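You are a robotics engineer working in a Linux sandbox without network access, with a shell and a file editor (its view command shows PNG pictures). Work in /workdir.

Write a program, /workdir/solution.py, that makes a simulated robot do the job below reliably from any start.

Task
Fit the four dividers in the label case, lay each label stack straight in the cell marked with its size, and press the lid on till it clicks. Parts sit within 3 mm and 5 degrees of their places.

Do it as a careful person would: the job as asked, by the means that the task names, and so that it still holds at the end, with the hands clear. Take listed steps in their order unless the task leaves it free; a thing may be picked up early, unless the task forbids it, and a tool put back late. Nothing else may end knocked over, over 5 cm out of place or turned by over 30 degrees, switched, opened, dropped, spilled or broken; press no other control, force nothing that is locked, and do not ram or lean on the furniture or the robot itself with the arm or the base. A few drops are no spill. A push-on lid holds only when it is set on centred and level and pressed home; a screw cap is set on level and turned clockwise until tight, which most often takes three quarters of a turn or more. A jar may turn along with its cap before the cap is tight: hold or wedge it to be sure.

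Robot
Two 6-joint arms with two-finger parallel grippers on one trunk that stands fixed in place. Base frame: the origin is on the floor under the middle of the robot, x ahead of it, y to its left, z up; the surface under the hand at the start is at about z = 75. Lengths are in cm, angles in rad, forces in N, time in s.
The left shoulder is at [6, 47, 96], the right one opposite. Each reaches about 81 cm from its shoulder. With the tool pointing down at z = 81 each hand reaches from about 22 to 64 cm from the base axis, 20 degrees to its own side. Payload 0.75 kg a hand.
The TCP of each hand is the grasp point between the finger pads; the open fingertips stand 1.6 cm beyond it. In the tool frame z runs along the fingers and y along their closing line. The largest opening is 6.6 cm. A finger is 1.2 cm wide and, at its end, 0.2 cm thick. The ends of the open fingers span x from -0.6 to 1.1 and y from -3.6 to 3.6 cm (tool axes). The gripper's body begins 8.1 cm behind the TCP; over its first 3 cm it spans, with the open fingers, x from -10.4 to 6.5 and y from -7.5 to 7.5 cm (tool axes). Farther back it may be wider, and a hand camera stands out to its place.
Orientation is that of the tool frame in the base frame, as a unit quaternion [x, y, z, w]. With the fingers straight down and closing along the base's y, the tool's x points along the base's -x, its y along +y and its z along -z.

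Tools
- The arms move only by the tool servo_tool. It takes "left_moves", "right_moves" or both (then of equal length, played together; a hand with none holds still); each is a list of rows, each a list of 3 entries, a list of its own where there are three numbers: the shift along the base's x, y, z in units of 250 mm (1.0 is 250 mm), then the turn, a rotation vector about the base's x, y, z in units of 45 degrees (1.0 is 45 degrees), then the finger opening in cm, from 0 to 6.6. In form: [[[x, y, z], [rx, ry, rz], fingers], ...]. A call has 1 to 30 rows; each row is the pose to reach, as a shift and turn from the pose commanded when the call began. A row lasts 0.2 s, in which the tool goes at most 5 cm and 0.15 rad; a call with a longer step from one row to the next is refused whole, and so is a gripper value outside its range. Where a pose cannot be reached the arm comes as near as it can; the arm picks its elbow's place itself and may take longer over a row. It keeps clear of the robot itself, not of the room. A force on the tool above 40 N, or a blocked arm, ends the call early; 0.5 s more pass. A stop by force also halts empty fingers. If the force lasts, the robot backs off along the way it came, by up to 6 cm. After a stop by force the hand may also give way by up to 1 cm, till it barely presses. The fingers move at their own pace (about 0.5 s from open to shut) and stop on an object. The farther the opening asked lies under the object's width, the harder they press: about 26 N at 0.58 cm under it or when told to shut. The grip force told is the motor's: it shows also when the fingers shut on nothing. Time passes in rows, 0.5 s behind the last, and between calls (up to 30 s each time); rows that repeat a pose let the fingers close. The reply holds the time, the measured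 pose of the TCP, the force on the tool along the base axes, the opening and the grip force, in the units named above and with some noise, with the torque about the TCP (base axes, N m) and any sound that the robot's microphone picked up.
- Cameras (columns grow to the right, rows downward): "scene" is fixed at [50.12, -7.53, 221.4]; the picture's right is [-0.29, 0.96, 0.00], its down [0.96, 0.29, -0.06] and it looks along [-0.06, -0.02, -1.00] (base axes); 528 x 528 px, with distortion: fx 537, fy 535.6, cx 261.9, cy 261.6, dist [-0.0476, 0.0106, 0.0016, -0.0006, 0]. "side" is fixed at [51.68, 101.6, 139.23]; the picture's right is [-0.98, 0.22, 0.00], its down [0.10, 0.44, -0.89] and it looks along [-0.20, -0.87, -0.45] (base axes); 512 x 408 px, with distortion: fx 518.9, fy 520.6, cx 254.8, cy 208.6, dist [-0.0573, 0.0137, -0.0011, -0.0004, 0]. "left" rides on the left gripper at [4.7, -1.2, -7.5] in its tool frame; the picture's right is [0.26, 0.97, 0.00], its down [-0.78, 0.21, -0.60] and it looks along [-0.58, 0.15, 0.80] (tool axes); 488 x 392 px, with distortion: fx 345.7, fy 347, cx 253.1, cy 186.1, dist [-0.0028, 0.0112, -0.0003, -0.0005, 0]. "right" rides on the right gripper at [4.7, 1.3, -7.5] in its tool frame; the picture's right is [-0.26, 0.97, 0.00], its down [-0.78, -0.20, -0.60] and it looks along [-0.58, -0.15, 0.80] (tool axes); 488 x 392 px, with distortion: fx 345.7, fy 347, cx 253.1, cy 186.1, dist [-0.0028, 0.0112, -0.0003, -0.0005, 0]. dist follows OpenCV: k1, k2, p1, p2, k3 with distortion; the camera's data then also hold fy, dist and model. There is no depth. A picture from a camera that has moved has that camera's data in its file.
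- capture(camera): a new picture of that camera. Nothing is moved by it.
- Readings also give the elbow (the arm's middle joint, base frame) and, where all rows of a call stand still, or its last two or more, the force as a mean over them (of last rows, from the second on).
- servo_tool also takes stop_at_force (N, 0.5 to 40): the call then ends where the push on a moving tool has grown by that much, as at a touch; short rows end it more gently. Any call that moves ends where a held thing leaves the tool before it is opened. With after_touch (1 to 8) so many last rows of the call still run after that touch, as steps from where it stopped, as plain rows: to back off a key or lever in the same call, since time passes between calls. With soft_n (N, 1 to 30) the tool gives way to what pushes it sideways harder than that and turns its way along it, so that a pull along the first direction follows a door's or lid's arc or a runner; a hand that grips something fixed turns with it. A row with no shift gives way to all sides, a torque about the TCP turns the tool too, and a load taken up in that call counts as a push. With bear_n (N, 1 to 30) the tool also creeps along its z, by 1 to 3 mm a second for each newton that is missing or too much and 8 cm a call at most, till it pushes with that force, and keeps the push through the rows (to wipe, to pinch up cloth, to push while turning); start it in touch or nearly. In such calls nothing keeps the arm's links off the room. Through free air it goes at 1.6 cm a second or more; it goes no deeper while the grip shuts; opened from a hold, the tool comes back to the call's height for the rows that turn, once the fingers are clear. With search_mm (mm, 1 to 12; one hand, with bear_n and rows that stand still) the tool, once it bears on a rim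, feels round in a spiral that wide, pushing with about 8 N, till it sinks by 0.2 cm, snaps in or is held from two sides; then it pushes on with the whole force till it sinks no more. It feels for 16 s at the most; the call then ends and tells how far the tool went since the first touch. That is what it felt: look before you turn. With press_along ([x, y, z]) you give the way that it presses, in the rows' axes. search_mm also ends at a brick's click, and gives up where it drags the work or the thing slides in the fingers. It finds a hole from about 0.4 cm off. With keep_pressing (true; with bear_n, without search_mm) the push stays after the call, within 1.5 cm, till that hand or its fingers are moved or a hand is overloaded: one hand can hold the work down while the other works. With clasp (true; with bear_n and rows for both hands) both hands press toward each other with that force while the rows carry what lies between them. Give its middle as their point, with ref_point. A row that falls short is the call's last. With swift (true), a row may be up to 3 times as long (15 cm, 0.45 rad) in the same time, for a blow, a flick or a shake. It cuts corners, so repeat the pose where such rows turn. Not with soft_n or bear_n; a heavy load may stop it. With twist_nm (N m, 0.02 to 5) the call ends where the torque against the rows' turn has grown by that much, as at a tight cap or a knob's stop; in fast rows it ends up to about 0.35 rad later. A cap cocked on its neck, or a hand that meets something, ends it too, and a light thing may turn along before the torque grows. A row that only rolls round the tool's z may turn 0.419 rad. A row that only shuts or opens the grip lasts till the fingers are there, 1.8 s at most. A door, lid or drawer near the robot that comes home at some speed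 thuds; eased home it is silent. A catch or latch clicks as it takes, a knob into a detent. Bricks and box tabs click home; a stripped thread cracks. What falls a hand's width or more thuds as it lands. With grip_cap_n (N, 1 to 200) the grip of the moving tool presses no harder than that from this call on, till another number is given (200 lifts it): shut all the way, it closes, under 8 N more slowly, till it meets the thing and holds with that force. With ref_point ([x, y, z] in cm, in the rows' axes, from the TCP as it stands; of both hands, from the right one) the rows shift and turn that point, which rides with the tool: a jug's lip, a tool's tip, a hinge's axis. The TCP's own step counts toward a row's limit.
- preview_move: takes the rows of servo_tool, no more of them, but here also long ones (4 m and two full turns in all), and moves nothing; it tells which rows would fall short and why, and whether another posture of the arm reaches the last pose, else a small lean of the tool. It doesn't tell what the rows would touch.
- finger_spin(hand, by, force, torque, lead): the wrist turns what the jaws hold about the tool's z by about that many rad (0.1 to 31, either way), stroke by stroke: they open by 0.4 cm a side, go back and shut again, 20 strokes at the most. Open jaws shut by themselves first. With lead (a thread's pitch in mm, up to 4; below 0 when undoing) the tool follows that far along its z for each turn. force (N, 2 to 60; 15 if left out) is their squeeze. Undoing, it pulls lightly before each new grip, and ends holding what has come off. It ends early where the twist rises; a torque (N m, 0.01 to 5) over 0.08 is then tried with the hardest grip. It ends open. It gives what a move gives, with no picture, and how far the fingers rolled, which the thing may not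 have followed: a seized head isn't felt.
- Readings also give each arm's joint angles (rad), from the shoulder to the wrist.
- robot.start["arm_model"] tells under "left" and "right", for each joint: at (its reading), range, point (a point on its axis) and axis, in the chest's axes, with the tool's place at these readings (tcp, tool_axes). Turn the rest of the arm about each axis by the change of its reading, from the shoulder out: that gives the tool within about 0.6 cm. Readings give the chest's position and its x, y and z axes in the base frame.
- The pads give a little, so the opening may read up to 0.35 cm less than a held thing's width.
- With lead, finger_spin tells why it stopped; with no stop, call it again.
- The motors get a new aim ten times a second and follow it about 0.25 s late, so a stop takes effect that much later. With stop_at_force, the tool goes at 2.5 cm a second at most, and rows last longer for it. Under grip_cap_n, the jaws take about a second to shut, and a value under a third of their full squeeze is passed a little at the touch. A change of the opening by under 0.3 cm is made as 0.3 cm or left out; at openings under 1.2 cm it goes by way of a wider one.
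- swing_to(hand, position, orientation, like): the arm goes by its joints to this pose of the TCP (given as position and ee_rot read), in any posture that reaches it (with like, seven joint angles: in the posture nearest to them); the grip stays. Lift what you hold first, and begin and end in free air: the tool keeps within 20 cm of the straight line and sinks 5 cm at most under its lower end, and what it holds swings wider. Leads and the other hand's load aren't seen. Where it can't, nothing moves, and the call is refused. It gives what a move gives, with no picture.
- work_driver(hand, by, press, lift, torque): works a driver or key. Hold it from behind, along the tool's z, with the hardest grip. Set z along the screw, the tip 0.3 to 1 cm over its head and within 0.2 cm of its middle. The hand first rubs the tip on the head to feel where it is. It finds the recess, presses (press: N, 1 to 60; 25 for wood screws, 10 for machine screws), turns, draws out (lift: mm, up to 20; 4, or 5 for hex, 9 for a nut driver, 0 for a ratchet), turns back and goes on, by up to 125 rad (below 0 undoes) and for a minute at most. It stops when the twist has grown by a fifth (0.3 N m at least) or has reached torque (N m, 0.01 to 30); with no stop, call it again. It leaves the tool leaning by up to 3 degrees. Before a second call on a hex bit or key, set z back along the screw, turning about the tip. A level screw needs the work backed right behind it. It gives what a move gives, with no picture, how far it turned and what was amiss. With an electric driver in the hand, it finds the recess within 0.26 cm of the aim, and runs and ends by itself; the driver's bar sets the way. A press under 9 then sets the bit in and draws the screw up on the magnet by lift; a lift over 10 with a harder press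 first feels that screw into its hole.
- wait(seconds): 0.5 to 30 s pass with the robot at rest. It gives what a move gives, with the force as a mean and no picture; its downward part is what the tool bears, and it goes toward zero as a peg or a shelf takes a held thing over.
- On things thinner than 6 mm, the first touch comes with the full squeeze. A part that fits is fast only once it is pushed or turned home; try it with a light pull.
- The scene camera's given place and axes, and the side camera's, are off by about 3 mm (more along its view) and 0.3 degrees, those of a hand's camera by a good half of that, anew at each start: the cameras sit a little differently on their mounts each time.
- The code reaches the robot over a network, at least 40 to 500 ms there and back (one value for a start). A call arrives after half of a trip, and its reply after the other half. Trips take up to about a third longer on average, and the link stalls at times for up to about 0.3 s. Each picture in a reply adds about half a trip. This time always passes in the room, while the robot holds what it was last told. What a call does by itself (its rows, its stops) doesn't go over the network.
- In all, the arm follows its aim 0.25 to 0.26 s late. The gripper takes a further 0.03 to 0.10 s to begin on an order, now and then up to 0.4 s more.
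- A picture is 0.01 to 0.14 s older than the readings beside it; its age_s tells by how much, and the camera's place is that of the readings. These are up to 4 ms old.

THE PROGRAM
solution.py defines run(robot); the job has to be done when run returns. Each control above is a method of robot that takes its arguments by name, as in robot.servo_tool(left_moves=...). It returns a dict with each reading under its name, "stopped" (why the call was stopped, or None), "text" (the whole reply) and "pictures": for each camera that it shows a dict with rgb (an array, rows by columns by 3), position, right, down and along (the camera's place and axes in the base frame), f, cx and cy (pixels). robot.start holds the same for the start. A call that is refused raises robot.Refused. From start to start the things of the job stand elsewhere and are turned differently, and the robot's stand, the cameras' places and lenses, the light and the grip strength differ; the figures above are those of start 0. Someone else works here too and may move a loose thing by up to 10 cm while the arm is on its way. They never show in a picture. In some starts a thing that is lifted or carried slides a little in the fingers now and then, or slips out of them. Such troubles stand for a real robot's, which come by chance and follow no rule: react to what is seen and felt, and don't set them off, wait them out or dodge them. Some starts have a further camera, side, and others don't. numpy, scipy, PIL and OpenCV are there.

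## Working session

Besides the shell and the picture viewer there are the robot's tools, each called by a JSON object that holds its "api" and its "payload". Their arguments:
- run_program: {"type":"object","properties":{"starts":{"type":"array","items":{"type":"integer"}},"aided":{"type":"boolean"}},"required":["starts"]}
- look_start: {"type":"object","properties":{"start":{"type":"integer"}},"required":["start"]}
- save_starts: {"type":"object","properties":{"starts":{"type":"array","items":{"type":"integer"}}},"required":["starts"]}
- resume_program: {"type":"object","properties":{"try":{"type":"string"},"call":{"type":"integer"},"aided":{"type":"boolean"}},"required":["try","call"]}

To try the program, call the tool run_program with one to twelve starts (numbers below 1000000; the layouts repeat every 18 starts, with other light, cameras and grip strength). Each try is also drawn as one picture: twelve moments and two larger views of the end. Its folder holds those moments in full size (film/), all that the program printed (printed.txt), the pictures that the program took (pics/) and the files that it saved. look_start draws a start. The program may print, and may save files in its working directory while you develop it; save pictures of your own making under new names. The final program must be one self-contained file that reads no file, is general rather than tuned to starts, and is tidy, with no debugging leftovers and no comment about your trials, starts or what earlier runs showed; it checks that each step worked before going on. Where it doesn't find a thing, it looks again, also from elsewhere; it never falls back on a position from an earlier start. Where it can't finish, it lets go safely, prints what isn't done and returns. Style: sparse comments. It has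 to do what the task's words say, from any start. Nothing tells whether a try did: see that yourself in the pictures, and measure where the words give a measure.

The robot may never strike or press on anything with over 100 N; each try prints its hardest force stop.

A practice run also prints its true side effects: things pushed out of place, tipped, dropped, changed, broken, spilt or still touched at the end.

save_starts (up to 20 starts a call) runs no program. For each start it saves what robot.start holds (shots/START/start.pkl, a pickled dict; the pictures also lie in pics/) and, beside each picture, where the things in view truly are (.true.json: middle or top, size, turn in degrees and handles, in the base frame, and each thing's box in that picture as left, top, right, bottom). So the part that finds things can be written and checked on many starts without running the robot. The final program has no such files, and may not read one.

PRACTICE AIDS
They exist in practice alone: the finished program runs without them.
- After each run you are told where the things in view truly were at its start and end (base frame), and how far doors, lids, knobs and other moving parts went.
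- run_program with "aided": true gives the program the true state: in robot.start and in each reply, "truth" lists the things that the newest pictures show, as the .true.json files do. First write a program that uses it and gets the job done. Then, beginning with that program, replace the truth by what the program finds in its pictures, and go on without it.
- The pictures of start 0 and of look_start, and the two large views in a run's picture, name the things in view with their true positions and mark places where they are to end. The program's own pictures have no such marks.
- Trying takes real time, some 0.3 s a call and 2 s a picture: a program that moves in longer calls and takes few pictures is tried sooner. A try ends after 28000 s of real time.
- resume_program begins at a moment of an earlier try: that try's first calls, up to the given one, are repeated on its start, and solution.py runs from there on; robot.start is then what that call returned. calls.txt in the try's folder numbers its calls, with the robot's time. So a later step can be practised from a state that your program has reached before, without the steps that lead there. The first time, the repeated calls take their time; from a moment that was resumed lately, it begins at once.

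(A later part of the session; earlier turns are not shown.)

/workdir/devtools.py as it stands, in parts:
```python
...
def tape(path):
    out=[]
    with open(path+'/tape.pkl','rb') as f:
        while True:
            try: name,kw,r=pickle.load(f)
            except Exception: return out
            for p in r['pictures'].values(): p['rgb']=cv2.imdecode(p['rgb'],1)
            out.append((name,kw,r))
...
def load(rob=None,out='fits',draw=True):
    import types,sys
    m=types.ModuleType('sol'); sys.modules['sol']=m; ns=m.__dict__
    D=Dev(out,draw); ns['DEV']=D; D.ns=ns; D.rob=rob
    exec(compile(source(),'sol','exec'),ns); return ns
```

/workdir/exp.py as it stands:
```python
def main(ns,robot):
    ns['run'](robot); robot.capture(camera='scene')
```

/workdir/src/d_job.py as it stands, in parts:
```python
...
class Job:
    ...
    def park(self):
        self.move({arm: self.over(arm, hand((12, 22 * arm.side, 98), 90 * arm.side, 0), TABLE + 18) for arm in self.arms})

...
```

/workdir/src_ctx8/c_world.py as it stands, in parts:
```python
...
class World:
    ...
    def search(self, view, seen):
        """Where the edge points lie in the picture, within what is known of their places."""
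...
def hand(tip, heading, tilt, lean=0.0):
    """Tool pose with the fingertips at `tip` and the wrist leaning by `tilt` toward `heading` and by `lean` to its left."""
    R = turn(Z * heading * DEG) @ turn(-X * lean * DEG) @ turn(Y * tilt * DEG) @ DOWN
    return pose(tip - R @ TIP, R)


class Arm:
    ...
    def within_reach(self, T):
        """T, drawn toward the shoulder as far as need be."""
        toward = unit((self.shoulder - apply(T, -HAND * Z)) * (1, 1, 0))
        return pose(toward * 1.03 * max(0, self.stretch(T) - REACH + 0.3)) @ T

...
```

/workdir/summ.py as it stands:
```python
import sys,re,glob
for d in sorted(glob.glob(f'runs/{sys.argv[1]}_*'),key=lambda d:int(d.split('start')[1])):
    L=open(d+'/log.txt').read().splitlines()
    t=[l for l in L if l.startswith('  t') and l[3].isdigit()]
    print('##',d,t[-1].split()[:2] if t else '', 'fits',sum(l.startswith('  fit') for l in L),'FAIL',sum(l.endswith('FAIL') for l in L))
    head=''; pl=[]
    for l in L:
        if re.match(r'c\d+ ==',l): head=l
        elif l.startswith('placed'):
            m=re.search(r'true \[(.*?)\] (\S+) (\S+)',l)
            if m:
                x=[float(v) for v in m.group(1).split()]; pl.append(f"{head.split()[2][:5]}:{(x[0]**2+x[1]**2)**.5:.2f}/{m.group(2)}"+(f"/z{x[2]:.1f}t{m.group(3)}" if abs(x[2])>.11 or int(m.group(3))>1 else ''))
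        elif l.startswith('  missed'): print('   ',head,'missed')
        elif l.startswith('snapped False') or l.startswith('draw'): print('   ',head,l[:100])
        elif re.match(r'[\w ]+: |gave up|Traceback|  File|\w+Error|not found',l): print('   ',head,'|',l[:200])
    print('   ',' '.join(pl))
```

```bash
cd /workdir; python summ.py 024; tail -n 60 runs/024_start1221/log.txt | cut -c1-170
```

```text
## runs/024_start1104 ['t595', 'c464'] fits 127 FAIL 0
    c56 == long divider 0 | long divider: it sticks above its place
    c332 == L 0 | L: it is out of reach
    XL:0.08/0 S:0.13/0 5XL:0.15/0 6XL:0.03/0 XXXL:0.05/-1 L:0.03/-1 M:0.09/0 4XL:0.10/0 XXL:0.14/0 lid:0.00/0
## runs/024_start1181 ['t671', 'c523'] fits 146 FAIL 2
    c95 == short divider 0 missed
    c141 == short divider 0 missed
    c211 == S 0 | S: the S is not where it was
    XL:0.06/0 S:0.20/-1 5XL:0.05/-1 6XL:0.30/0 XXXL:0.10/0 L:0.12/-1 M:0.15/-1 4XL:0.12/0 XXL:0.00/-1 lid:0.00/0
## runs/024_start1221 ['t853', 'c578'] fits 121 FAIL 1
    c137 == short divider 0 | short divider: it sticks above its place
    c176 == short divider 1 | short divider: it sticks above its place
    c209 == short divider 2 | short divider: it sticks above its place
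    c242 == short divider 3 | short divider: it sticks above its place
    c287 == short divider 4 | short divider: it sticks above its place
    c412 == 5XL 0 | 5XL: it lies askew
    c457 == 6XL 0 | 6XL: something is in its way
    c478 == 6XL 1 | 6XL: something is in its way
    c494 == 6XL 2 | 6XL: something is in its way
    c510 == 6XL 3 | 6XL: not found: M, 4XL
    c537 == 6XL 4 | 6XL: something is in its way
    c554 == 6XL 5 | 6XL: something is in its way
    c554 == 6XL 5 | gave up on the 6XL; not done: L, M, XXXL, XXL, 6XL, 4XL, lid
    XL:0.17/0 S:0.12/0 5XL:0.25/0 5XL:0.16/0
## runs/024_start2002 ['t856', 'c568'] fits 155 FAIL 0
    c16 == long divider 0 draw 1.0
    c75 == long divider 0 | long divider: it sticks above its place
    c390 == L 0 | L: it lies askew
    XL:0.08/0 S:0.21/-1 5XL:0.10/-1 6XL:0.12/-1 XXXL:0.16/-1 L:0.18/0 L:0.18/0 M:0.05/0 4XL:0.21/1 XXL:0.10/0 lid:0.00/0
## runs/024_start2014 ['t868', 'c578'] fits 161 FAIL 5
    c11 == long divider 0 draw 3.0
    c11 == long divider 0 missed
    c225 == S 0 | S: it lies askew
    c492 == XXL 0 | XXL: the case is not where it was
    XL:0.13/0 S:0.41/0 S:0.32/0 5XL:0.15/0 6XL:0.13/0 XXXL:0.13/0 L:0.17/0 M:0.15/0 4XL:0.13/1 XXL:0.10/0 lid:0.00/0
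## runs/024_start2038 ['t811', 'c577'] fits 155 FAIL 6
    c15 == long divider 0 draw 1.0
    c15 == long divider 0 missed
    c15 == long divider 0 missed
    c240 == S 0 | S: the S is not where it was
    c406 == 4XL 0 | 4XL: the case is not where it was
    c494 == 6XL 0 | 6XL: the 6XL is not where it was
    XL:0.08/0 S:0.10/0 5XL:0.24/-1 XXXL:0.08/-1 L:0.12/0 M:0.06/-1 4XL:0.08/0 XXL:0.14/0 6XL:0.07/-1 lid:0.00/-1
M 0.54 [27.25 32.  ] 12.0
XXXL 0.83 [39.75 16.25] 0.0
XXL 0.83 [38.5 32.5] 12.0
4XL 0.8 [32.5 32. ] 12.0
  t811 c541 l n10 [21.3 -4.1 83.2] err [-0.5  4.5 -8.7] [0.7 0.6 0.4] F [-2.  5.  1.] g 2.65  
  fit113 l case n155 share 0.85 rms 0.24 sur 1 hue 1.00 
  fit114 l 6XL n30 share 0.84 rms 0.26 sur 0 hue 1.00 
  rel [-0.5   0.66  4.65  0.37  0.75  0.07] true [-0.46  0.64  4.6 ] 0 0
  t812 c543 l n3 [21.6 -5.  81.6] err [ 0.1 -1.8  0.8] [-0.2  0.3 -0.1] F [-0.  2.  1.] g 2.65  
  fit115 l case n149 share 0.83 rms 0.31 sur 0 hue 1.00 
  fit116 l 6XL n30 share 0.84 rms 0.18 sur 0 hue 1.00 
  rel [ 0.04 -0.19  3.11 -0.43  0.24 -0.13] true [ 0.01 -0.19  3.  ] 0 1
  t814 c545 l n4 [21.4 -4.9 80.8] err [-1.3 -1.1 11.4] [-0.3 -0.1 -0.3] F [-0. -1.  2.] g 2.65  
  t814 c546 l n1 [21.5 -4.8 80.5] err [-1.2 -0.2  9. ] [-0.3 -0.1 -0.3] F [ 0. -1.  2.] g 2.65  
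  t815 c547 l n2 [21.5 -4.9 80.1] err [-0.7 -0.9  5.1] [ 0.  -0.1 -0.3] F [-1.  6.  0.] g 2.65  
  t816 c548 l n2 [21.5 -5.  80.1] err [-1.1 -1.4  4.3] [-0.1 -0.  -0.1] F [-0. -1.  1.] g 2.65  
  t817 c549 l n3 [21.5 -4.9 80. ] err [-1.1 -1.2 13.1] [-0.1 -0.  -0.1] F [ 1. -1.  1.] g 2.65  
  t818 c550 l n1 [21.5 -4.9 80. ] err [-1.1 -1.1 13.6] [-0.  -0.  -0.1] F [ 0. -1.  1.] g 2.65  
  t819 c551 l n1 [21.5 -4.9 80. ] err [-1.1 -1.  13.5] [-0.  -0.  -0.1] F [ 0. -0.  1.] g 2.65  
    trim 3 [ 0.04 -0.02] -0.12
  down [ 0.03  0.07  1.42  0.41 -0.18  0.12] 0.12
6XL: something is in its way
  (trouble at call 554 )
c554 == 6XL 5
  t824 c555 l n6 [21.6 -5.1 84.6] err [ 0.4 -3.2  6.5] [ 0.1  0.1 -0.6] F [-0. -1. -3.] g 2.65  
  t827 c556 l n12 [ 12.  22. 101.] err [-0.3 -3.3 12. ] [-0.8 -0.9 -0.2] F [ 0. -3.  1.] g 2.65  
  t827 c556 r n1 [ 12.  -22.2  99.4] err [ 0.2  0.5 -3.7] [-0.9  0.6 -0.3] F [-0.  0.  2.] g 1.31  
case 0.83 [27.5  -0.25] -12.0
L 0.85 [39.25 24.5 ] 6.0
M 0.56 [27.5  31.75] 6.0
XXXL 0.83 [39.75 16.25] 0.0
XXL 0.83 [38.5 32.5] 12.0
4XL 0.78 [32.5 32. ] 12.0
  t830 c558 l n10 [21.2 -4.1 83.1] err [-1.3  4.3 -9.5] [0.9 0.3 0.2] F [-2.  4.  0.] g 2.65  
  fit117 l case n153 share 0.86 rms 0.28 sur 1 hue 1.00 
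  fit118 l 6XL n30 share 0.90 rms 0.31 sur 0 hue 1.00 
  rel [-0.54  0.67  4.59  0.48  0.48 -0.19] true [-0.56  0.62  4.5 ] 0 0
  t832 c560 l n3 [21.7 -5.  81.7] err [ 1.4 -1.6  1.7] [-0.4 -0.1 -0.1] F [-2.  2.  2.] g 2.65  
  fit119 l case n160 share 0.82 rms 0.30 sur 0 hue 1.00 
  fit120 l 6XL n30 share 0.97 rms 0.28 sur 0 hue 1.00 
  rel [ 0.17 -0.15  3.19 -0.67 -0.14 -0.04] true [ 0.2  -0.15  3.1 ] 0 1
  t833 c562 l n4 [21.7 -4.8 80.4] err [1.  0.6 7.9] [-0.1  0.1  0.1] F [0. 0. 1.] g 2.65  
  t834 c563 l n1 [21.7 -4.8 80.4] err [1.  0.7 7.7] [-0.1  0.1  0.1] F [ 0. -1.  2.] g 2.65  
  t835 c564 l n1 [21.7 -4.8 80.3] err [1.  0.7 6.6] [-0.1  0.1  0.1] F [-0. -0.  2.] g 2.65  
  t836 c565 l n1 [21.6 -4.8 80.2] err [0.9 0.8 6.3] [-0.   0.1  0.1] F [1. 0. 1.] g 2.65  
  t836 c566 l n4 [21.6 -4.7 80.2] err [ 0.9  0.9 15.1] [-0.   0.1  0.1] F [-0.  0.  2.] g 2.65  
  t837 c567 l n1 [21.6 -4.7 80.2] err [ 0.9  1.  15.6] [0.  0.2 0.1] F [1. 0. 1.] g 2.65  
  t838 c568 l n1 [21.6 -4.7 80.2] err [ 0.8  1.  15.3] [0.1 0.2 0.1] F [-0.  1.  2.] g 2.65  
    trim 3 [ 0.13 -0.02] -0.08
  down [0.01 0.14 1.6  0.08 0.3  0.08] 0.12
6XL: something is in its way
  (trouble at call 572 )
gave up on the 6XL; not done: L, M, XXXL, XXL, 6XL, 4XL, lid
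  t845 c573 l n13 [33.2 24.6 82.9] err [ 1.   1.  13.4] [ 0.5 -0.4  0.3] F [0. 0. 1.] g 2.65  
  fit121 l 6XL n30 share 0.90 rms 0.16 sur 0 hue 1.00 
  t847 c575 l n6 [33.2 24.6 78.7] err [0.3 0.3 2.5] [-0.2 -0.1  0.3] F [-1.  3. 10.] g 2.65  
  t848 c576 l n1 [33.  24.6 78.4] err [0. 0. 0.] [0. 0. 0.] F [ 1. -0.  1.] g 4.05  
  t850 c577 l n5 [33.1 24.5 81.6] err [ 1.  -1.2  2. ] [-0.4 -0.3  0.1] F [ 0.  0. -4.] g 4.05  
  t853 c578 l n11 [12.2 22.2 99.9] err [ 1.9 -0.7  1.9] [ 0.  -0.2 -0.3] F [ 2. -3.  1.] g 4.05  
  t853 c578 r n1 [ 12.  -22.4  99.9] err [ 0.5 -1.1  1.4] [ 0.1 -0.4 -0.2] F [-1. -0. -2.] g 1.31  
```

```bash
cd /workdir && export OMP_NUM_THREADS=1 && python - <<'EOF'
import devtools
t=devtools.tape('runs/024_start1221')
print(t[551][2]['text'][:1500])
EOF
awk '/^c137 ==/,/^c209 ==/' runs/024_start1221/log.txt | cut -c1-150
```

```text
time: 818.8
left_position: [21.61, -4.59, 79.51]
left_ee_rot: [-0.623, 0.779, -0.058, -0.036]
left_force: [0.0, -0.1, 1.3]
left_wrist_torque: [0.1, 0.06, -0.01]
left_finger_gap: 2.65
left_grip_force: 12.3
left_joint angles: [1.267, 0.756, 0.0, 1.316, 0.033, 0.934, 2.597]
left_elbow: [13.52, 23.18, 113.7]
left hand out of reach, approached as far as the arm can: row 1 (row 1: the arm would meet the robot's body; short by 0.8 cm and 0.0 rad)
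right_position: [12.65, -22.01, 100.19]
right_ee_rot: [0.698, 0.716, 0.017, 0.013]
right_force: [0.7, 2.4, -0.1]
right_wrist_torque: [0.02, -0.04, 0.01]
right_finger_gap: 1.31
right_grip_force: 0.1
right_joint angles: [1.34, -0.321, 0.0, 2.1, -0.04, 1.346, 2.894]
right_elbow: [5.11, -50.68, 126.3]
left joints allow a turn about the tool's z of: [0.0, -0.175]
chest position: [-0.0, 0.01, 96.01]
chest axes: [[1.0, 0.0, 0.0], [0.0, 1.0, 0.0], [0.0, 0.0, 1.0]]
c137 == short divider 0
  t209 c138 r n14 [ 35.4 -34.7  89.4] err [ 1.4  3.1 13.4] [-0.9 -0.8 -0.5] F [ 4.  1. -0.] g 6.6  
  t209 c138 l n1 [34.1 38.9 91.7] err [1.1 0.1 1.9] [-0.2 -0.5  0.2] F [ 2. -0. -1.] g 6.6  
  fit33 r short n139 share 0.93 rms 0.21 sur 3 hue 1.00 
  side true-est [ 0.32 -0.  ]
  t212 c140 r n14 [ 34.9 -30.5  83.3] err [-2.3 -0.3 -2.4] [ 0.2  1.3 -0.1] F [1. 0. 2.] g 6.6  
  t212 c140 l n1 [33.9 39.  91.3] err [-0.8  0.1 -2.2] [-0.2  0.7 -0. ] F [-1.  0.  1.] g 6.6  
  fit34 r short n111 share 0.77 rms 0.21 sur 1 hue 1.00 
  t214 c142 r n6 [ 34.9 -26.7  79.9] err [-0.9 -1.8 -1.4] [-0.2  0.3  0.3] F [-3. -3.  2.] g 6.6  
  pick true-est [ 0.36 -0.02]
  t216 c143 r n1 [ 35.1 -26.3  79.3] err [1.3 1.4 1.3] [ 0.  -0.5 -0. ] F [-1. -2.  3.] g 2.04  
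  t217 c144 r n4 [ 35.  -26.6  77.5] err [ 0.3 -1.6 -0.7] [ 0.1  0.2 -0.1] F [1. 1. 1.] g 2.04  
  t218 c145 r n2 [ 35.  -26.5  77.5] err [-0.5  0.1 -0.5] [ 0.1  0.1 -0.1] F [-2. -1.  1.] g 2.04  
  t219 c146 r n1 [ 34.9 -26.4  77.5] err [0. 0. 0.] [0. 0. 0.] F [-1. -2.  0.] g 0.21  
  t221 c147 r n5 [ 35.1 -26.1  80.8] err [1.9 2.9 3.4] [ 0.3 -0.8  0.2] F [ 0.  0. -3.] g 0.21  
  t223 c148 r n8 [32.4 -3.3 82.7] err [-1.9 -2.7 -8.2] [-1. -0. -0.] F [-2. -6.  0.] g 0.21  
  fit35 r case n154 share 1.00 rms 0.22 sur 1 hue 0.99 
  held [ 1.38  0.72  5.31 -0.78 -3.49  0.18] true [1.42 0.72 5.  ] 0 4
  t224 c150 r n4 [32.7 -3.1 80.7] err [ 1.4  0.  -0.3] [-0.1  0.1 -0. ] F [1. 1. 1.] g 0.21  
  t226 c151 r n2 [32.5 -3.1 79.7] err [-0.4 -0.7  0.3] [-0.1 -0.1 -0.1] F [0. 1. 2.] g 0.21  
  t228 c153 r n1 [32.4 -3.2 79.5] err [-0.1  0.1 -0. ] [-0.   0.   0.1] F [-1. -1.  8.] g 0.21  
  fit36 r case n103 share 1.00 rms 0.22 sur 0 hue 1.00 
  rest [-0.09 -0.1  -0.16 -0.11 -0.11  0.14]
  gauged [ 1.45  0.9   2.24 -0.12 -3.37  0.14] true [1.41 0.92 1.8 ] -1 4
  t229 c155 r n4 [31.7 -3.  79.9] err [ 1.1 -0.2 -0.1] [ 0.1  0.  -0.2] F [ 2.  6. -3.] g 0.21  
  t231 c156 r n4 [30.6 -3.  80. ] err [ 1.8 -0.5  0.7] [ 0.1 -0.  -0.1] F [ 3.  6. -2.] g 0.21  
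  fit37 r case n101 share 1.00 rms 0.29 sur 2 hue 1.00 
  pushed [-0.07  0.99  2.69  0.22 -3.33  0.21] true [-0.06  1.04  2.2 ] 0 3
  case went -0.28 0.03
  t232 c158 r n4 [31.3 -4.  80.1] err [ 0.3 -0.5  0.7] [0.1 0.  0.2] F [ 1.  6. -2.] g 0.21  
  t234 c159 r n4 [30.2 -3.9 80. ] err [1.3 0.2 0.4] [ 0.1 -0.1 -0.3] F [ 2.  6. -2.] g 0.21  
  fit38 r case n98 share 1.00 rms 0.25 sur 3 hue 1.00 
  pushed [-0.05  0.08  2.74  0.14 -2.73  0.45] true [-0.04  0.04  2.4 ] 1 3
  case went -0.36 0.0
    trim 1 [0.06] -0.09
  t237 c162 r n5 [29.9 -4.  79.5] err [-1.1 -0.6 -0.2] [-0.2 -0.  -0.1] F [-2. -4. -0.] g 0.21  
  fit39 r case n89 share 1.00 rms 0.27 sur 8 hue 1.00 
  level [-0.03 -0.06  2.11 -0.15  0.02  0.65] true [-0.03 -0.06  2.1 ] 0 0
    trim 1 [0.01] -0.32
  t239 c165 r n2 [30.  -3.9 79. ] err [ 0.1 -0.1 -0.5] [-0.1 -0.2  0. ] F [-2. -4.  1.] g 0.21  
    trim 1 [-0.03] 0.01
    trim 1 [-0.06] -0.09
    trim 1 [0.04] -0.12
  t246 c172 r n3 [29.9 -4.  78.6] err [-1.4 -1.  -0.1] [-0.3 -0.  -0.4] F [0. 0. 1.] g 0.21  
  t248 c173 r n2 [29.8 -4.  78.3] err [-1.5 -0.8  0.3] [-0.4  0.1 -0.2] F [-0.  0.  1.] g 0.21  
  t249 c174 r n2 [29.9 -4.  77.9] err [-1.3 -0.9  0.8] [-0.4  0.  -0.3] F [0. 2. 2.] g 0.21  
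  t250 c175 r n3 [29.9 -4.  77.9] err [-1.3 -1.   6.5] [-0.4  0.  -0.3] F [1. 1. 2.] g 0.21  
  down [-0.12 -0.14  0.53 -0.37  0.   -0.31] [0.5 1.9 2. ]
short divider: it sticks above its place
  (trouble at call 176 )
c176 == short divider 1
  t252 c177 r n6 [30.  -3.7 82.9] err [ 1.1  3.4 10.6] [ 0.4 -0.4 -0.1] F [ 1. -0. -4.] g 0.21  
  t262 c179 l n11 [ 12.1  22.4 100. ] err [1.4 1.  2.5] [ 0.3 -0.6 -0.4] F [ 0. -1. -1.] g 6.6  
  t262 c179 r n43 [ 12.1 -21.9 100.9] err [ 1.3  4.2 11.4] [0.1 1.5 0. ] F [1. 4. 1.] g 0.21  
case 0.83 [30.5 -1. ] -6.0
  t272 c182 r n40 [31.2 -3.6 82.4] err [ -1.8  -4.6 -10.3] [-1.4  0.2 -0.4] F [0. 0. 2.] g 0.21  
  fit40 r case n146 share 0.99 rms 0.23 sur 1 hue 0.95 
  held [ 1.4   0.48  5.11 -1.24 -3.3  -0.27] true [1.38 0.48 4.7 ] 0 4
  t274 c184 r n3 [31.4 -3.1 80.6] err [-0.1  0.4  0.7] [ 0.  -0.2 -0. ] F [1. 1. 2.] g 0.21  
  t275 c185 r n3 [31.4 -3.2 79.6] err [-0.1 -0.2  0.2] [-0.1 -0.1 -0.1] F [0. 1. 2.] g 0.21  
  t277 c187 r n1 [31.4 -3.1 79.5] err [0.  0.1 0.1] [-0.  -0.1  0.1] F [-1. -1. 10.] g 0.21  
  fit41 r case n105 share 1.00 rms 0.22 sur 1 hue 1.00 
  rest [-0.02  0.02 -0.   -0.03 -0.32  0.26]
  gauged [ 1.51  1.02  2.25 -0.04 -3.37  0.26] true [1.52 1.   1.8 ] 0 4
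  t279 c189 r n4 [30.5 -2.9 79.9] err [-0.5  1.3 -0.3] [ 0.1 -0.   0.2] F [ 2.  7. -3.] g 0.21  
  t280 c190 r n4 [29.6 -3.  80. ] err [ 2.3 -0.8  1.1] [-0.1 -0.1 -0.2] F [ 2.  6. -3.] g 0.21  
  fit42 r case n100 share 0.97 rms 0.27 sur 1 hue 1.00 
  pushed [-0.04  0.96  2.71 -0.04 -3.46  0.06] true [-0.08  0.93  2.2 ] 0 4
  case went -0.26 -0.01
  t282 c192 r n4 [30.2 -4.1 80.1] err [ 0.4 -0.2  0.8] [ 0.  -0.1 -0.2] F [ 2.  7. -3.] g 0.21  
  t283 c193 r n4 [29.1 -3.9 80. ] err [1.4 0.2 0.5] [ 0.1 -0.  -0.4] F [ 3.  6. -2.] g 0.21  
  fit43 r case n98 share 0.99 rms 0.26 sur 3 hue 1.00 
  pushed [-0.05  0.09  2.76  0.12 -2.67  0.28] true [-0.13  0.01  2.4 ] 0 3
  case went -0.35 0.0
    trim 1 [0.1] 0.06
  t287 c197 r n5 [29.  -4.1 79.4] err [ 0.1 -2.  -0.7] [-0.4 -0.  -0. ] F [-2. -5.  0.] g 0.21  
  fit44 r case n92 share 1.00 rms 0.19 sur 5 hue 1.00 
  level [ 0.01 -0.13  2.07 -0.31 -0.03  0.4 ] true [-0.02 -0.08  2.  ] 0 0
    trim 1 [-0.03] -0.09
  t290 c200 r n3 [28.9 -4.  79.1] err [ 0.1 -0.3  0.6] [ 0.2  0.2 -0. ] F [1. 2. 2.] g 0.21  
    trim 1 [0.08] 0.1
    trim 1 [-0.03] -0.37
    trim 1 [0.02] 0.03
  t295 c205 r n2 [28.9 -4.1 78.6] err [-0.7 -1.1 -0.1] [-0.   0.2 -0.2] F [-2. -4.  2.] g 0.21  
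  t296 c206 r n2 [28.9 -4.1 78.3] err [-0.5 -0.7  0.4] [-0.3  0.2 -0.2] F [-2. -5.  1.] g 0.21  
  t297 c207 r n3 [29. -4. 78.] err [-0.2 -0.2  1.3] [-0.2  0.  -0.1] F [-0.  1.  2.] g 0.21  
  t298 c208 r n3 [28.9 -4.  77.9] err [-0.4 -0.3  7. ] [-0.2  0.1 -0. ] F [0. 1. 1.] g 0.21  
  down [-0.04 -0.06  0.58 -0.35  0.08  0.07] [ 0.4 -0.2  0.6]
short divider: it sticks above its place
  (trouble at call 209 )
c209 == short divider 2
```

```bash
cd /workdir && export OMP_NUM_THREADS=1 && cat > t39.py <<'EOF'
import devtools,glob,re,sys,pickle,numpy as np
from scipy.spatial.transform import Rotation as Ro
for d in sorted(sum([glob.glob(f'runs/{a}_*') for a in sys.argv[1:]],[])):
    f=open(d+'/tape.pkl','rb'); n=-1; rows=[]
    while True:
        try: name,kw,r=pickle.load(f)
        except Exception: break
        n+=1
        for l in r['text'].split('\n'):
            if 'out of reach' in l or 'short by' in l:
                s=l.split()[0]; z=Ro.from_quat(r[s+'_ee_rot']).as_matrix()
                rows.append((n,s[0],np.round(r[s+'_position'],1),np.round(z[:,2],2),np.round(z[:,0],2),re.sub(r'.*\(row \d+: ','',l)[:70]))
    print(d,len(rows)); last=-9
    for q in rows:
        if q[0]>last+12: print('   ',*q)
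        last=q[0]
EOF
python t39.py 019 020 024
```

```text
runs/019_start131 0
runs/019_start196 0
runs/019_start262 0
runs/019_start282 0
runs/019_start301 0
runs/019_start323 0
runs/020_start1008 0
runs/020_start1027 0
runs/020_start1046 0
runs/020_start1065 0
runs/020_start1084 0
runs/020_start1104 0
runs/020_start1123 0
runs/020_start1142 0
runs/020_start1161 0
runs/020_start1181 0
runs/020_start1202 0
runs/020_start1221 7
    166 r [30.2 -2.4 77.8] [ 0.32  0.01 -0.95] [ 0.95 -0.02  0.32] the arm would meet the robot's body; short by 0.3 cm and 0.0 rad)
    202 r [29.4 -2.3 77.7] [ 0.33 -0.   -0.95] [ 0.94 -0.04  0.33] the arm would meet the robot's body; short by 0.4 cm and 0.0 rad)
    239 r [28.5 -2.4 77.6] [ 0.33 -0.01 -0.94] [ 0.94 -0.06  0.33] the arm would meet the robot's body; short by 0.3 cm and 0.0 rad)
runs/024_start1104 0
runs/024_start1181 0
runs/024_start1221 47
    134 r [31.3  2.9 77.1] [ 0.33  0.   -0.94] [ 0.94 -0.01  0.33] the arm would meet the robot's body; short by 0.3 cm and 0.0 rad)
    175 r [29.7 -3.2 77.6] [ 0.31 -0.01 -0.95] [ 0.95 -0.04  0.31] the arm would meet the robot's body; short by 0.5 cm and 0.0 rad)
    208 r [28.8 -3.2 77.6] [ 0.31 -0.02 -0.95] [ 0.95 -0.07  0.31] the arm would meet the robot's body; short by 0.5 cm and 0.0 rad)
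    241 r [28.1 -3.2 77.6] [ 0.32 -0.02 -0.95] [ 0.94 -0.09  0.32] the arm would meet the robot's body; short by 0.7 cm and 0.0 rad)
    261 r [29.7 -2.  79.5] [ 0.37 -0.01 -0.93] [ 0.92 -0.08  0.37] the arm would meet the robot's body; short by 0.5 cm and 0.017 rad)
    286 r [27.3 -2.7 77.7] [ 0.32 -0.02 -0.95] [ 0.94 -0.12  0.32] the arm would meet the robot's body; short by 0.6 cm and 0.0 rad)
    323 r [26.8 -2.3 77.7] [ 0.32 -0.03 -0.95] [ 0.94 -0.13  0.33] the arm would meet the robot's body; short by 0.3 cm and 0.0 rad)
    364 r [26.1 -2.  77.8] [ 0.34 -0.03 -0.94] [ 0.93 -0.15  0.34] the arm would meet the robot's body; short by 0.4 cm and 0.0 rad)
    440 l [23.2  1.6 80.6] [ 0.   -0.13 -0.99] [-0.23 -0.96  0.13] the arm would meet the robot's body; short by 0.7 cm and 0.0 rad)
    471 l [21.6 -4.1 80.2] [ 0.01 -0.14 -0.99] [-0.23 -0.96  0.14] the arm would meet the robot's body; short by 0.5 cm and 0.0 rad)
    545 l [21.6 -4.6 80.3] [ 0.02 -0.14 -0.99] [-0.22 -0.97  0.13] the arm would meet the robot's body; short by 0.8 cm and 0.0 rad)
runs/024_start2002 0
runs/024_start2014 0
runs/024_start2038 0
```

```bash
cd /workdir && cat > exp_pv.py <<'EOF'
import numpy as np, pickle
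def main(ns,robot):
    job=ns['Job'](robot); job.park(); hand=ns['hand']; out=[]
    for arm,heading,tilts,xs,ys in ((job.right,180,(0,10,20,30),(22,24,26,28,30,32,34),(-3,)),(job.right,180,(20,),(24,28,32),(-15,8,-30)),(job.left,90,(10,25),(16,18,20,21,22,23,24,26),(-6,6)),(job.right,-90,(10,25),(16,18,20,22,24),(-6,-15,-30))):
        for tilt in tilts:
            for y in ys:
                for x in xs:
                    rows=[arm.row(hand(np.array([x+15,y,95]),heading,tilt))]+[arm.row(hand(np.array([x,y,z]),heading,tilt)) for z in np.arange(96,72,-1.)]
                    try: r=robot.preview_move(**{arm.name+'_moves':rows}); txt=r['text']
                    except robot.Refused as e: txt='REFUSED '+str(e)
                    out.append((arm.name,heading,tilt,x,y,txt))
    pickle.dump(out,open('pv.pkl','wb'))
EOF
cp exp_pv.py exp.py
```

```text
(no output)
```

{"api": "run_program", "payload": {"starts": [1221], "aided": true}}

```text
start 1221: the program ran to its end; ended at 16 s after 100 calls; force stops 0; side effects: none; picture: runs/025_start1221/film.png
truly, at the start (base frame, cm): label case middle [32.2, -1.0, 76.5], turned -91.0 degrees; long divider middle [35.4, -16.1, 76.4], turned 2.0 degrees; short divider middle [35.5, -19.6, 76.4], turned 2.0 degrees; long divider middle [35.6, -23.1, 76.4], turned 2.0 degrees; short divider middle [35.7, -26.6, 76.4], turned 2.0 degrees; label stack middle [33.7, 15.6, 76.5], turned -81.0 degrees; label stack middle [26.3, 31.4, 76.5], turned -88.0 degrees; label stack middle [39.1, 24.5, 76.5], turned -87.0 degrees; label stack middle [27.6, 15.3, 76.5], turned -92.0 degrees; label stack middle [38.5, 32.6, 76.5], turned -78.0 degrees; label stack middle [39.8, 16.2, 76.5], turned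 -89.0 degrees; label stack middle [32.4, 31.9, 76.5], turned -79.0 degrees; label stack middle [27.0, 23.2, 76.5], turned -81.0 degrees; label stack middle [33.1, 23.9, 76.5], turned -85.0 degrees; case lid middle [36.0, -40.2, 77.0], turned -88.0 degrees; pink rag middle [52.0, 0.7, 75.2], its own corners [[48.3, 5.8, 75.0], [47.9, -4.4, 75.1], [51.8, -6.4, 75.4], [58.6, 5.8, 75.4]], 75% lying open
truly, at the end (base frame, cm): label case middle [32.2, -1.0, 76.5], turned -91.0 degrees; long divider middle [35.4, -16.1, 76.4], turned 2.0 degrees; short divider middle [35.5, -19.6, 76.4], turned 2.0 degrees; long divider middle [35.6, -23.1, 76.4], turned 2.0 degrees; short divider middle [35.7, -26.6, 76.4], turned 2.0 degrees; label stack middle [33.7, 15.6, 76.5], turned -81.0 degrees; label stack middle [26.3, 31.4, 76.5], turned -88.0 degrees; label stack middle [39.1, 24.5, 76.5], turned -87.0 degrees; label stack middle [27.6, 15.3, 76.5], turned -92.0 degrees; label stack middle [38.5, 32.6, 76.5], turned -78.0 degrees; label stack middle [39.8, 16.2, 76.5], turned -89.0 degrees; label stack middle [32.4, 31.9, 76.5], turned -79.0 degrees; label stack middle [27.0, 23.2, 76.5], turned -81.0 degrees; label stack middle [33.1, 23.9, 76.5], turned -85.0 degrees; case lid middle [36.0, -40.2, 77.0], turned -88.0 degrees; label stack tray middle [33.1, 23.8, 75.6], turned -85.0 degrees
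```

```bash
cd /workdir && tail -n 5 runs/025_start1221/log.txt; python - <<'EOF'
import pickle
o=pickle.load(open('/workdir/runs/025_start1221/pv.pkl','rb')); print(len(o))
for k in (0,16,20,40): print(o[k][:5],o[k][5][:900])
EOF
```

```text
  t6 c1 l n24 [ 12.2  22.5 100.1] err [1.7 1.5 3.3] [ 1.8 -0.3 -0.2] F [ 2. -4.  2.] g 6.6  
  t6 c1 r n17 [ 12.  -22.3 100.8] err [-0.5  0.  10.3] [-1.1 -1.   0.2] F [1. 3. 1.] g 6.6  
99
('right', 180, 0, 22, -3) right hand would fall short: row 1, 2, 3, 4, 5, 6, 7, 8, 9, 10, 11, 12, 13, 14, 15, 16, 17, 18, 19, 20, 21, 22, 23, 24, 25 (row 1: joint 6 at its end (1 is at the shoulder); short by 26.6 cm and 1.326 rad; another posture of the arm reaches the last pose)
('right', 180, 20, 26, -3) right hand would fall short: row 1, 2, 3, 4, 5, 6, 7, 8, 9, 10, 11, 12, 13, 14, 15, 16, 17, 18, 19, 20, 21, 22, 23, 24, 25 (row 1: joint 6 at its end (1 is at the shoulder); short by 29.3 cm and 1.361 rad; no clear posture reaches the last pose from here; it does with the tool turned by [0.0, 0.524, 0.0] rad about the base axes)
('right', 180, 20, 34, -3) right hand would fall short: row 1, 2, 3, 4, 5, 6, 7, 8, 9, 10, 11, 12, 13, 14, 15, 16, 17, 18, 19, 20, 21, 22, 23, 24, 25 (row 1: joint 6 at its end (1 is at the shoulder); short by 32.9 cm and 1.292 rad; another posture of the arm reaches the last pose)
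('left', 90, 10, 21, -6) left hand would fall short: row 1, 15, 16, 17, 18, 19, 20, 21, 22, 23, 24, 25 (row 1: the arm is stretched; short by 0.4 cm and 0.0 rad; no clear posture reaches the last pose from here)
```

```bash
cd /workdir && cat > exp_pv.py <<'EOF'
import numpy as np, pickle
def main(ns,robot):
    job=ns['Job'](robot); job.park(); hand=ns['hand']; out=[]; ns['DEV'].quiet=True
    for arm,heading,tilts,xs,ys in ((job.right,180,(0,10,20,30),(22,24,26,28,30,32,34,36),(-3,)),(job.right,180,(20,),(24,28,32),(-15,8,-30)),(job.left,90,(10,25),(16,18,19,20,21,22,23,24,26),(-6,6)),(job.right,-90,(10,25),(16,18,20,22,24),(-6,-15,-30))):
        job.park()
        for tilt in tilts:
            for y in ys:
                job.go(arm,arm.within_reach(hand(np.array([34,y,88]),heading,tilt)))
                for x in xs:
                    rows=[arm.row(hand(np.array([x,y,z]),heading,tilt)) for z in np.arange(87,72,-.5)]
                    try: r=robot.preview_move(**{arm.name+'_moves':rows}); txt=r['text']
                    except robot.Refused as e: txt='REFUSED '+str(e)
                    out.append((arm.name,heading,tilt,x,y,txt))
    pickle.dump(out,open('pv.pkl','wb'))
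EOF
cp exp_pv.py exp.py
```

```text
(no output)
```

{"api": "run_program", "payload": {"starts": [1221], "aided": true}}

```text
start 1221: the program ran to its end; ended at 89 s after 134 calls; force stops 0; side effects: none; picture: runs/026_start1221/film.png
truly, at the start (base frame, cm): label case middle [32.2, -1.0, 76.5], turned -91.0 degrees; long divider middle [35.4, -16.1, 76.4], turned 2.0 degrees; short divider middle [35.5, -19.6, 76.4], turned 2.0 degrees; long divider middle [35.6, -23.1, 76.4], turned 2.0 degrees; short divider middle [35.7, -26.6, 76.4], turned 2.0 degrees; label stack middle [33.7, 15.6, 76.5], turned -81.0 degrees; label stack middle [26.3, 31.4, 76.5], turned -88.0 degrees; label stack middle [39.1, 24.5, 76.5], turned -87.0 degrees; label stack middle [27.6, 15.3, 76.5], turned -92.0 degrees; label stack middle [38.5, 32.6, 76.5], turned -78.0 degrees; label stack middle [39.8, 16.2, 76.5], turned -89.0 degrees; label stack middle [32.4, 31.9, 76.5], turned -79.0 degrees; label stack middle [27.0, 23.2, 76.5], turned -81.0 degrees; label stack middle [33.1, 23.9, 76.5], turned -85.0 degrees; case lid middle [36.0, -40.2, 77.0], turned -88.0 degrees; pink rag middle [52.0, 0.7, 75.2], its own corners [[48.3, 5.8, 75.0], [47.9, -4.4, 75.1], [51.8, -6.4, 75.4], [58.6, 5.8, 75.4]], 75% lying open
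truly, at the end (base frame, cm): label case middle [32.2, -1.0, 76.5], turned -91.0 degrees; long divider middle [35.4, -16.1, 76.4], turned 2.0 degrees; short divider middle [35.5, -19.6, 76.4], turned 2.0 degrees; long divider middle [35.6, -23.1, 76.4], turned 2.0 degrees; short divider middle [35.7, -26.6, 76.4], turned 2.0 degrees; label stack middle [33.7, 15.6, 76.5], turned -81.0 degrees; label stack middle [26.3, 31.4, 76.5], turned -88.0 degrees; label stack middle [39.1, 24.5, 76.5], turned -87.0 degrees; label stack middle [27.6, 15.3, 76.5], turned -92.0 degrees; label stack middle [38.5, 32.6, 76.5], turned -78.0 degrees; label stack middle [39.8, 16.2, 76.5], turned -89.0 degrees; label stack middle [32.4, 31.9, 76.5], turned -79.0 degrees; label stack middle [27.0, 23.2, 76.5], turned -81.0 degrees; label stack middle [33.1, 23.9, 76.5], turned -85.0 degrees; case lid middle [36.0, -40.2, 77.0], turned -88.0 degrees; divider tray middle [35.8, -31.9, 75.6], turned -88.0 degrees
```

```bash
cd /workdir && tail -n 3 runs/026_start1221/log.txt; python - <<'EOF'
import pickle,re,itertools
o=pickle.load(open('/workdir/runs/026_start1221/pv.pkl','rb')); print(len(o))
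for k,g in itertools.groupby(o,key=lambda q:(q[0],q[1],q[2],q[4])):
    s=[]
    for q in g:
        m=re.search(r'short: row ([\d, ]+) \(row \d+: ([^;]*)',q[5])
        if not m: s.append(f'{q[3]}:ok'); continue
        r=[int(v) for v in m.group(1).split(',')]; s.append(f"{q[3]}:{87-.5*(r[0]-1)}"+('' if r[-1]==30 else f'..{87-.5*(r[-1]-1)}')+('' if 'body' in m.group(2) else '('+m.group(2)[-12:]+')'))
    print(k,' '.join(s))
print(o[7][5])
EOF
```

```text
  t6 c1 l n24 [ 12.2  22.5 100.1] err [1.5 1.8 3.8] [ 1.5 -0.4 -0.3] F [ 2. -4.  2.] g 6.6  
  t6 c1 r n17 [ 12.  -22.3 100.7] err [-0.4 -0.3  9.8] [-1.2 -1.1 -0.1] F [1. 3. 1.] g 6.6  
107
('right', 180, 0, -3) 22:ok 24:ok 26:ok 28:ok 30:ok 32:ok 34:ok 36:ok
('right', 180, 10, -3) 22:73.0 24:73.0 26:73.0 28:73.0 30:73.0 32:ok 34:ok 36:ok
('right', 180, 20, -3) 22:77.5 24:75.0 26:75.0 28:75.0 30:75.0 32:74.5 34:ok 36:ok
('right', 180, 30, -3) 22:79.0 24:77.5 26:77.5 28:77.5 30:77.5 32:77.5 34:76.5 36:ok
('right', 180, 20, -15) 24:75.5 28:75.5 32:75.0
('right', 180, 20, 8) 24:74.5 28:74.5 32:74.0
('right', 180, 20, -30) 24:76.0 28:76.0 32:75.5
('left', 90, 10, -6) 16:81.5 18:81.5 19:81.5 20:81.5 21:81.5 22:79.5 23:77.5 24:73.5 26:ok
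('left', 90, 10, 6) 16:82.0 18:82.0 19:82.0 20:82.0 21:82.0 22:80.0 23:78.0 24:73.5 26:ok
('left', 90, 25, -6) 16:82.0 18:82.0 19:82.0 20:82.0 21:81.5 22:79.5 23:78.0 24:74.5 26:ok
('left', 90, 25, 6) 16:82.0 18:82.0 19:82.0 20:82.0 21:82.0 22:80.0 23:78.5 24:74.5 26:ok
('right', -90, 10, -6) 16:82.0 18:82.0 20:82.0 22:79.5 24:73.5
('right', -90, 10, -15) 16:82.5 18:82.5 20:82.5 22:80.5 24:74.0
('right', -90, 10, -30) 16:83.0 18:83.0 20:83.0 22:80.5 24:74.5
('right', -90, 25, -6) 16:82.0 18:82.0 20:82.0 22:80.0 24:74.5
('right', -90, 25, -15) 16:82.5 18:82.5 20:82.5 22:80.5 24:75.0
('right', -90, 25, -30) 16:84.5 18:83.0 20:83.0 22:81.0 24:75.5
every row is in reach
```

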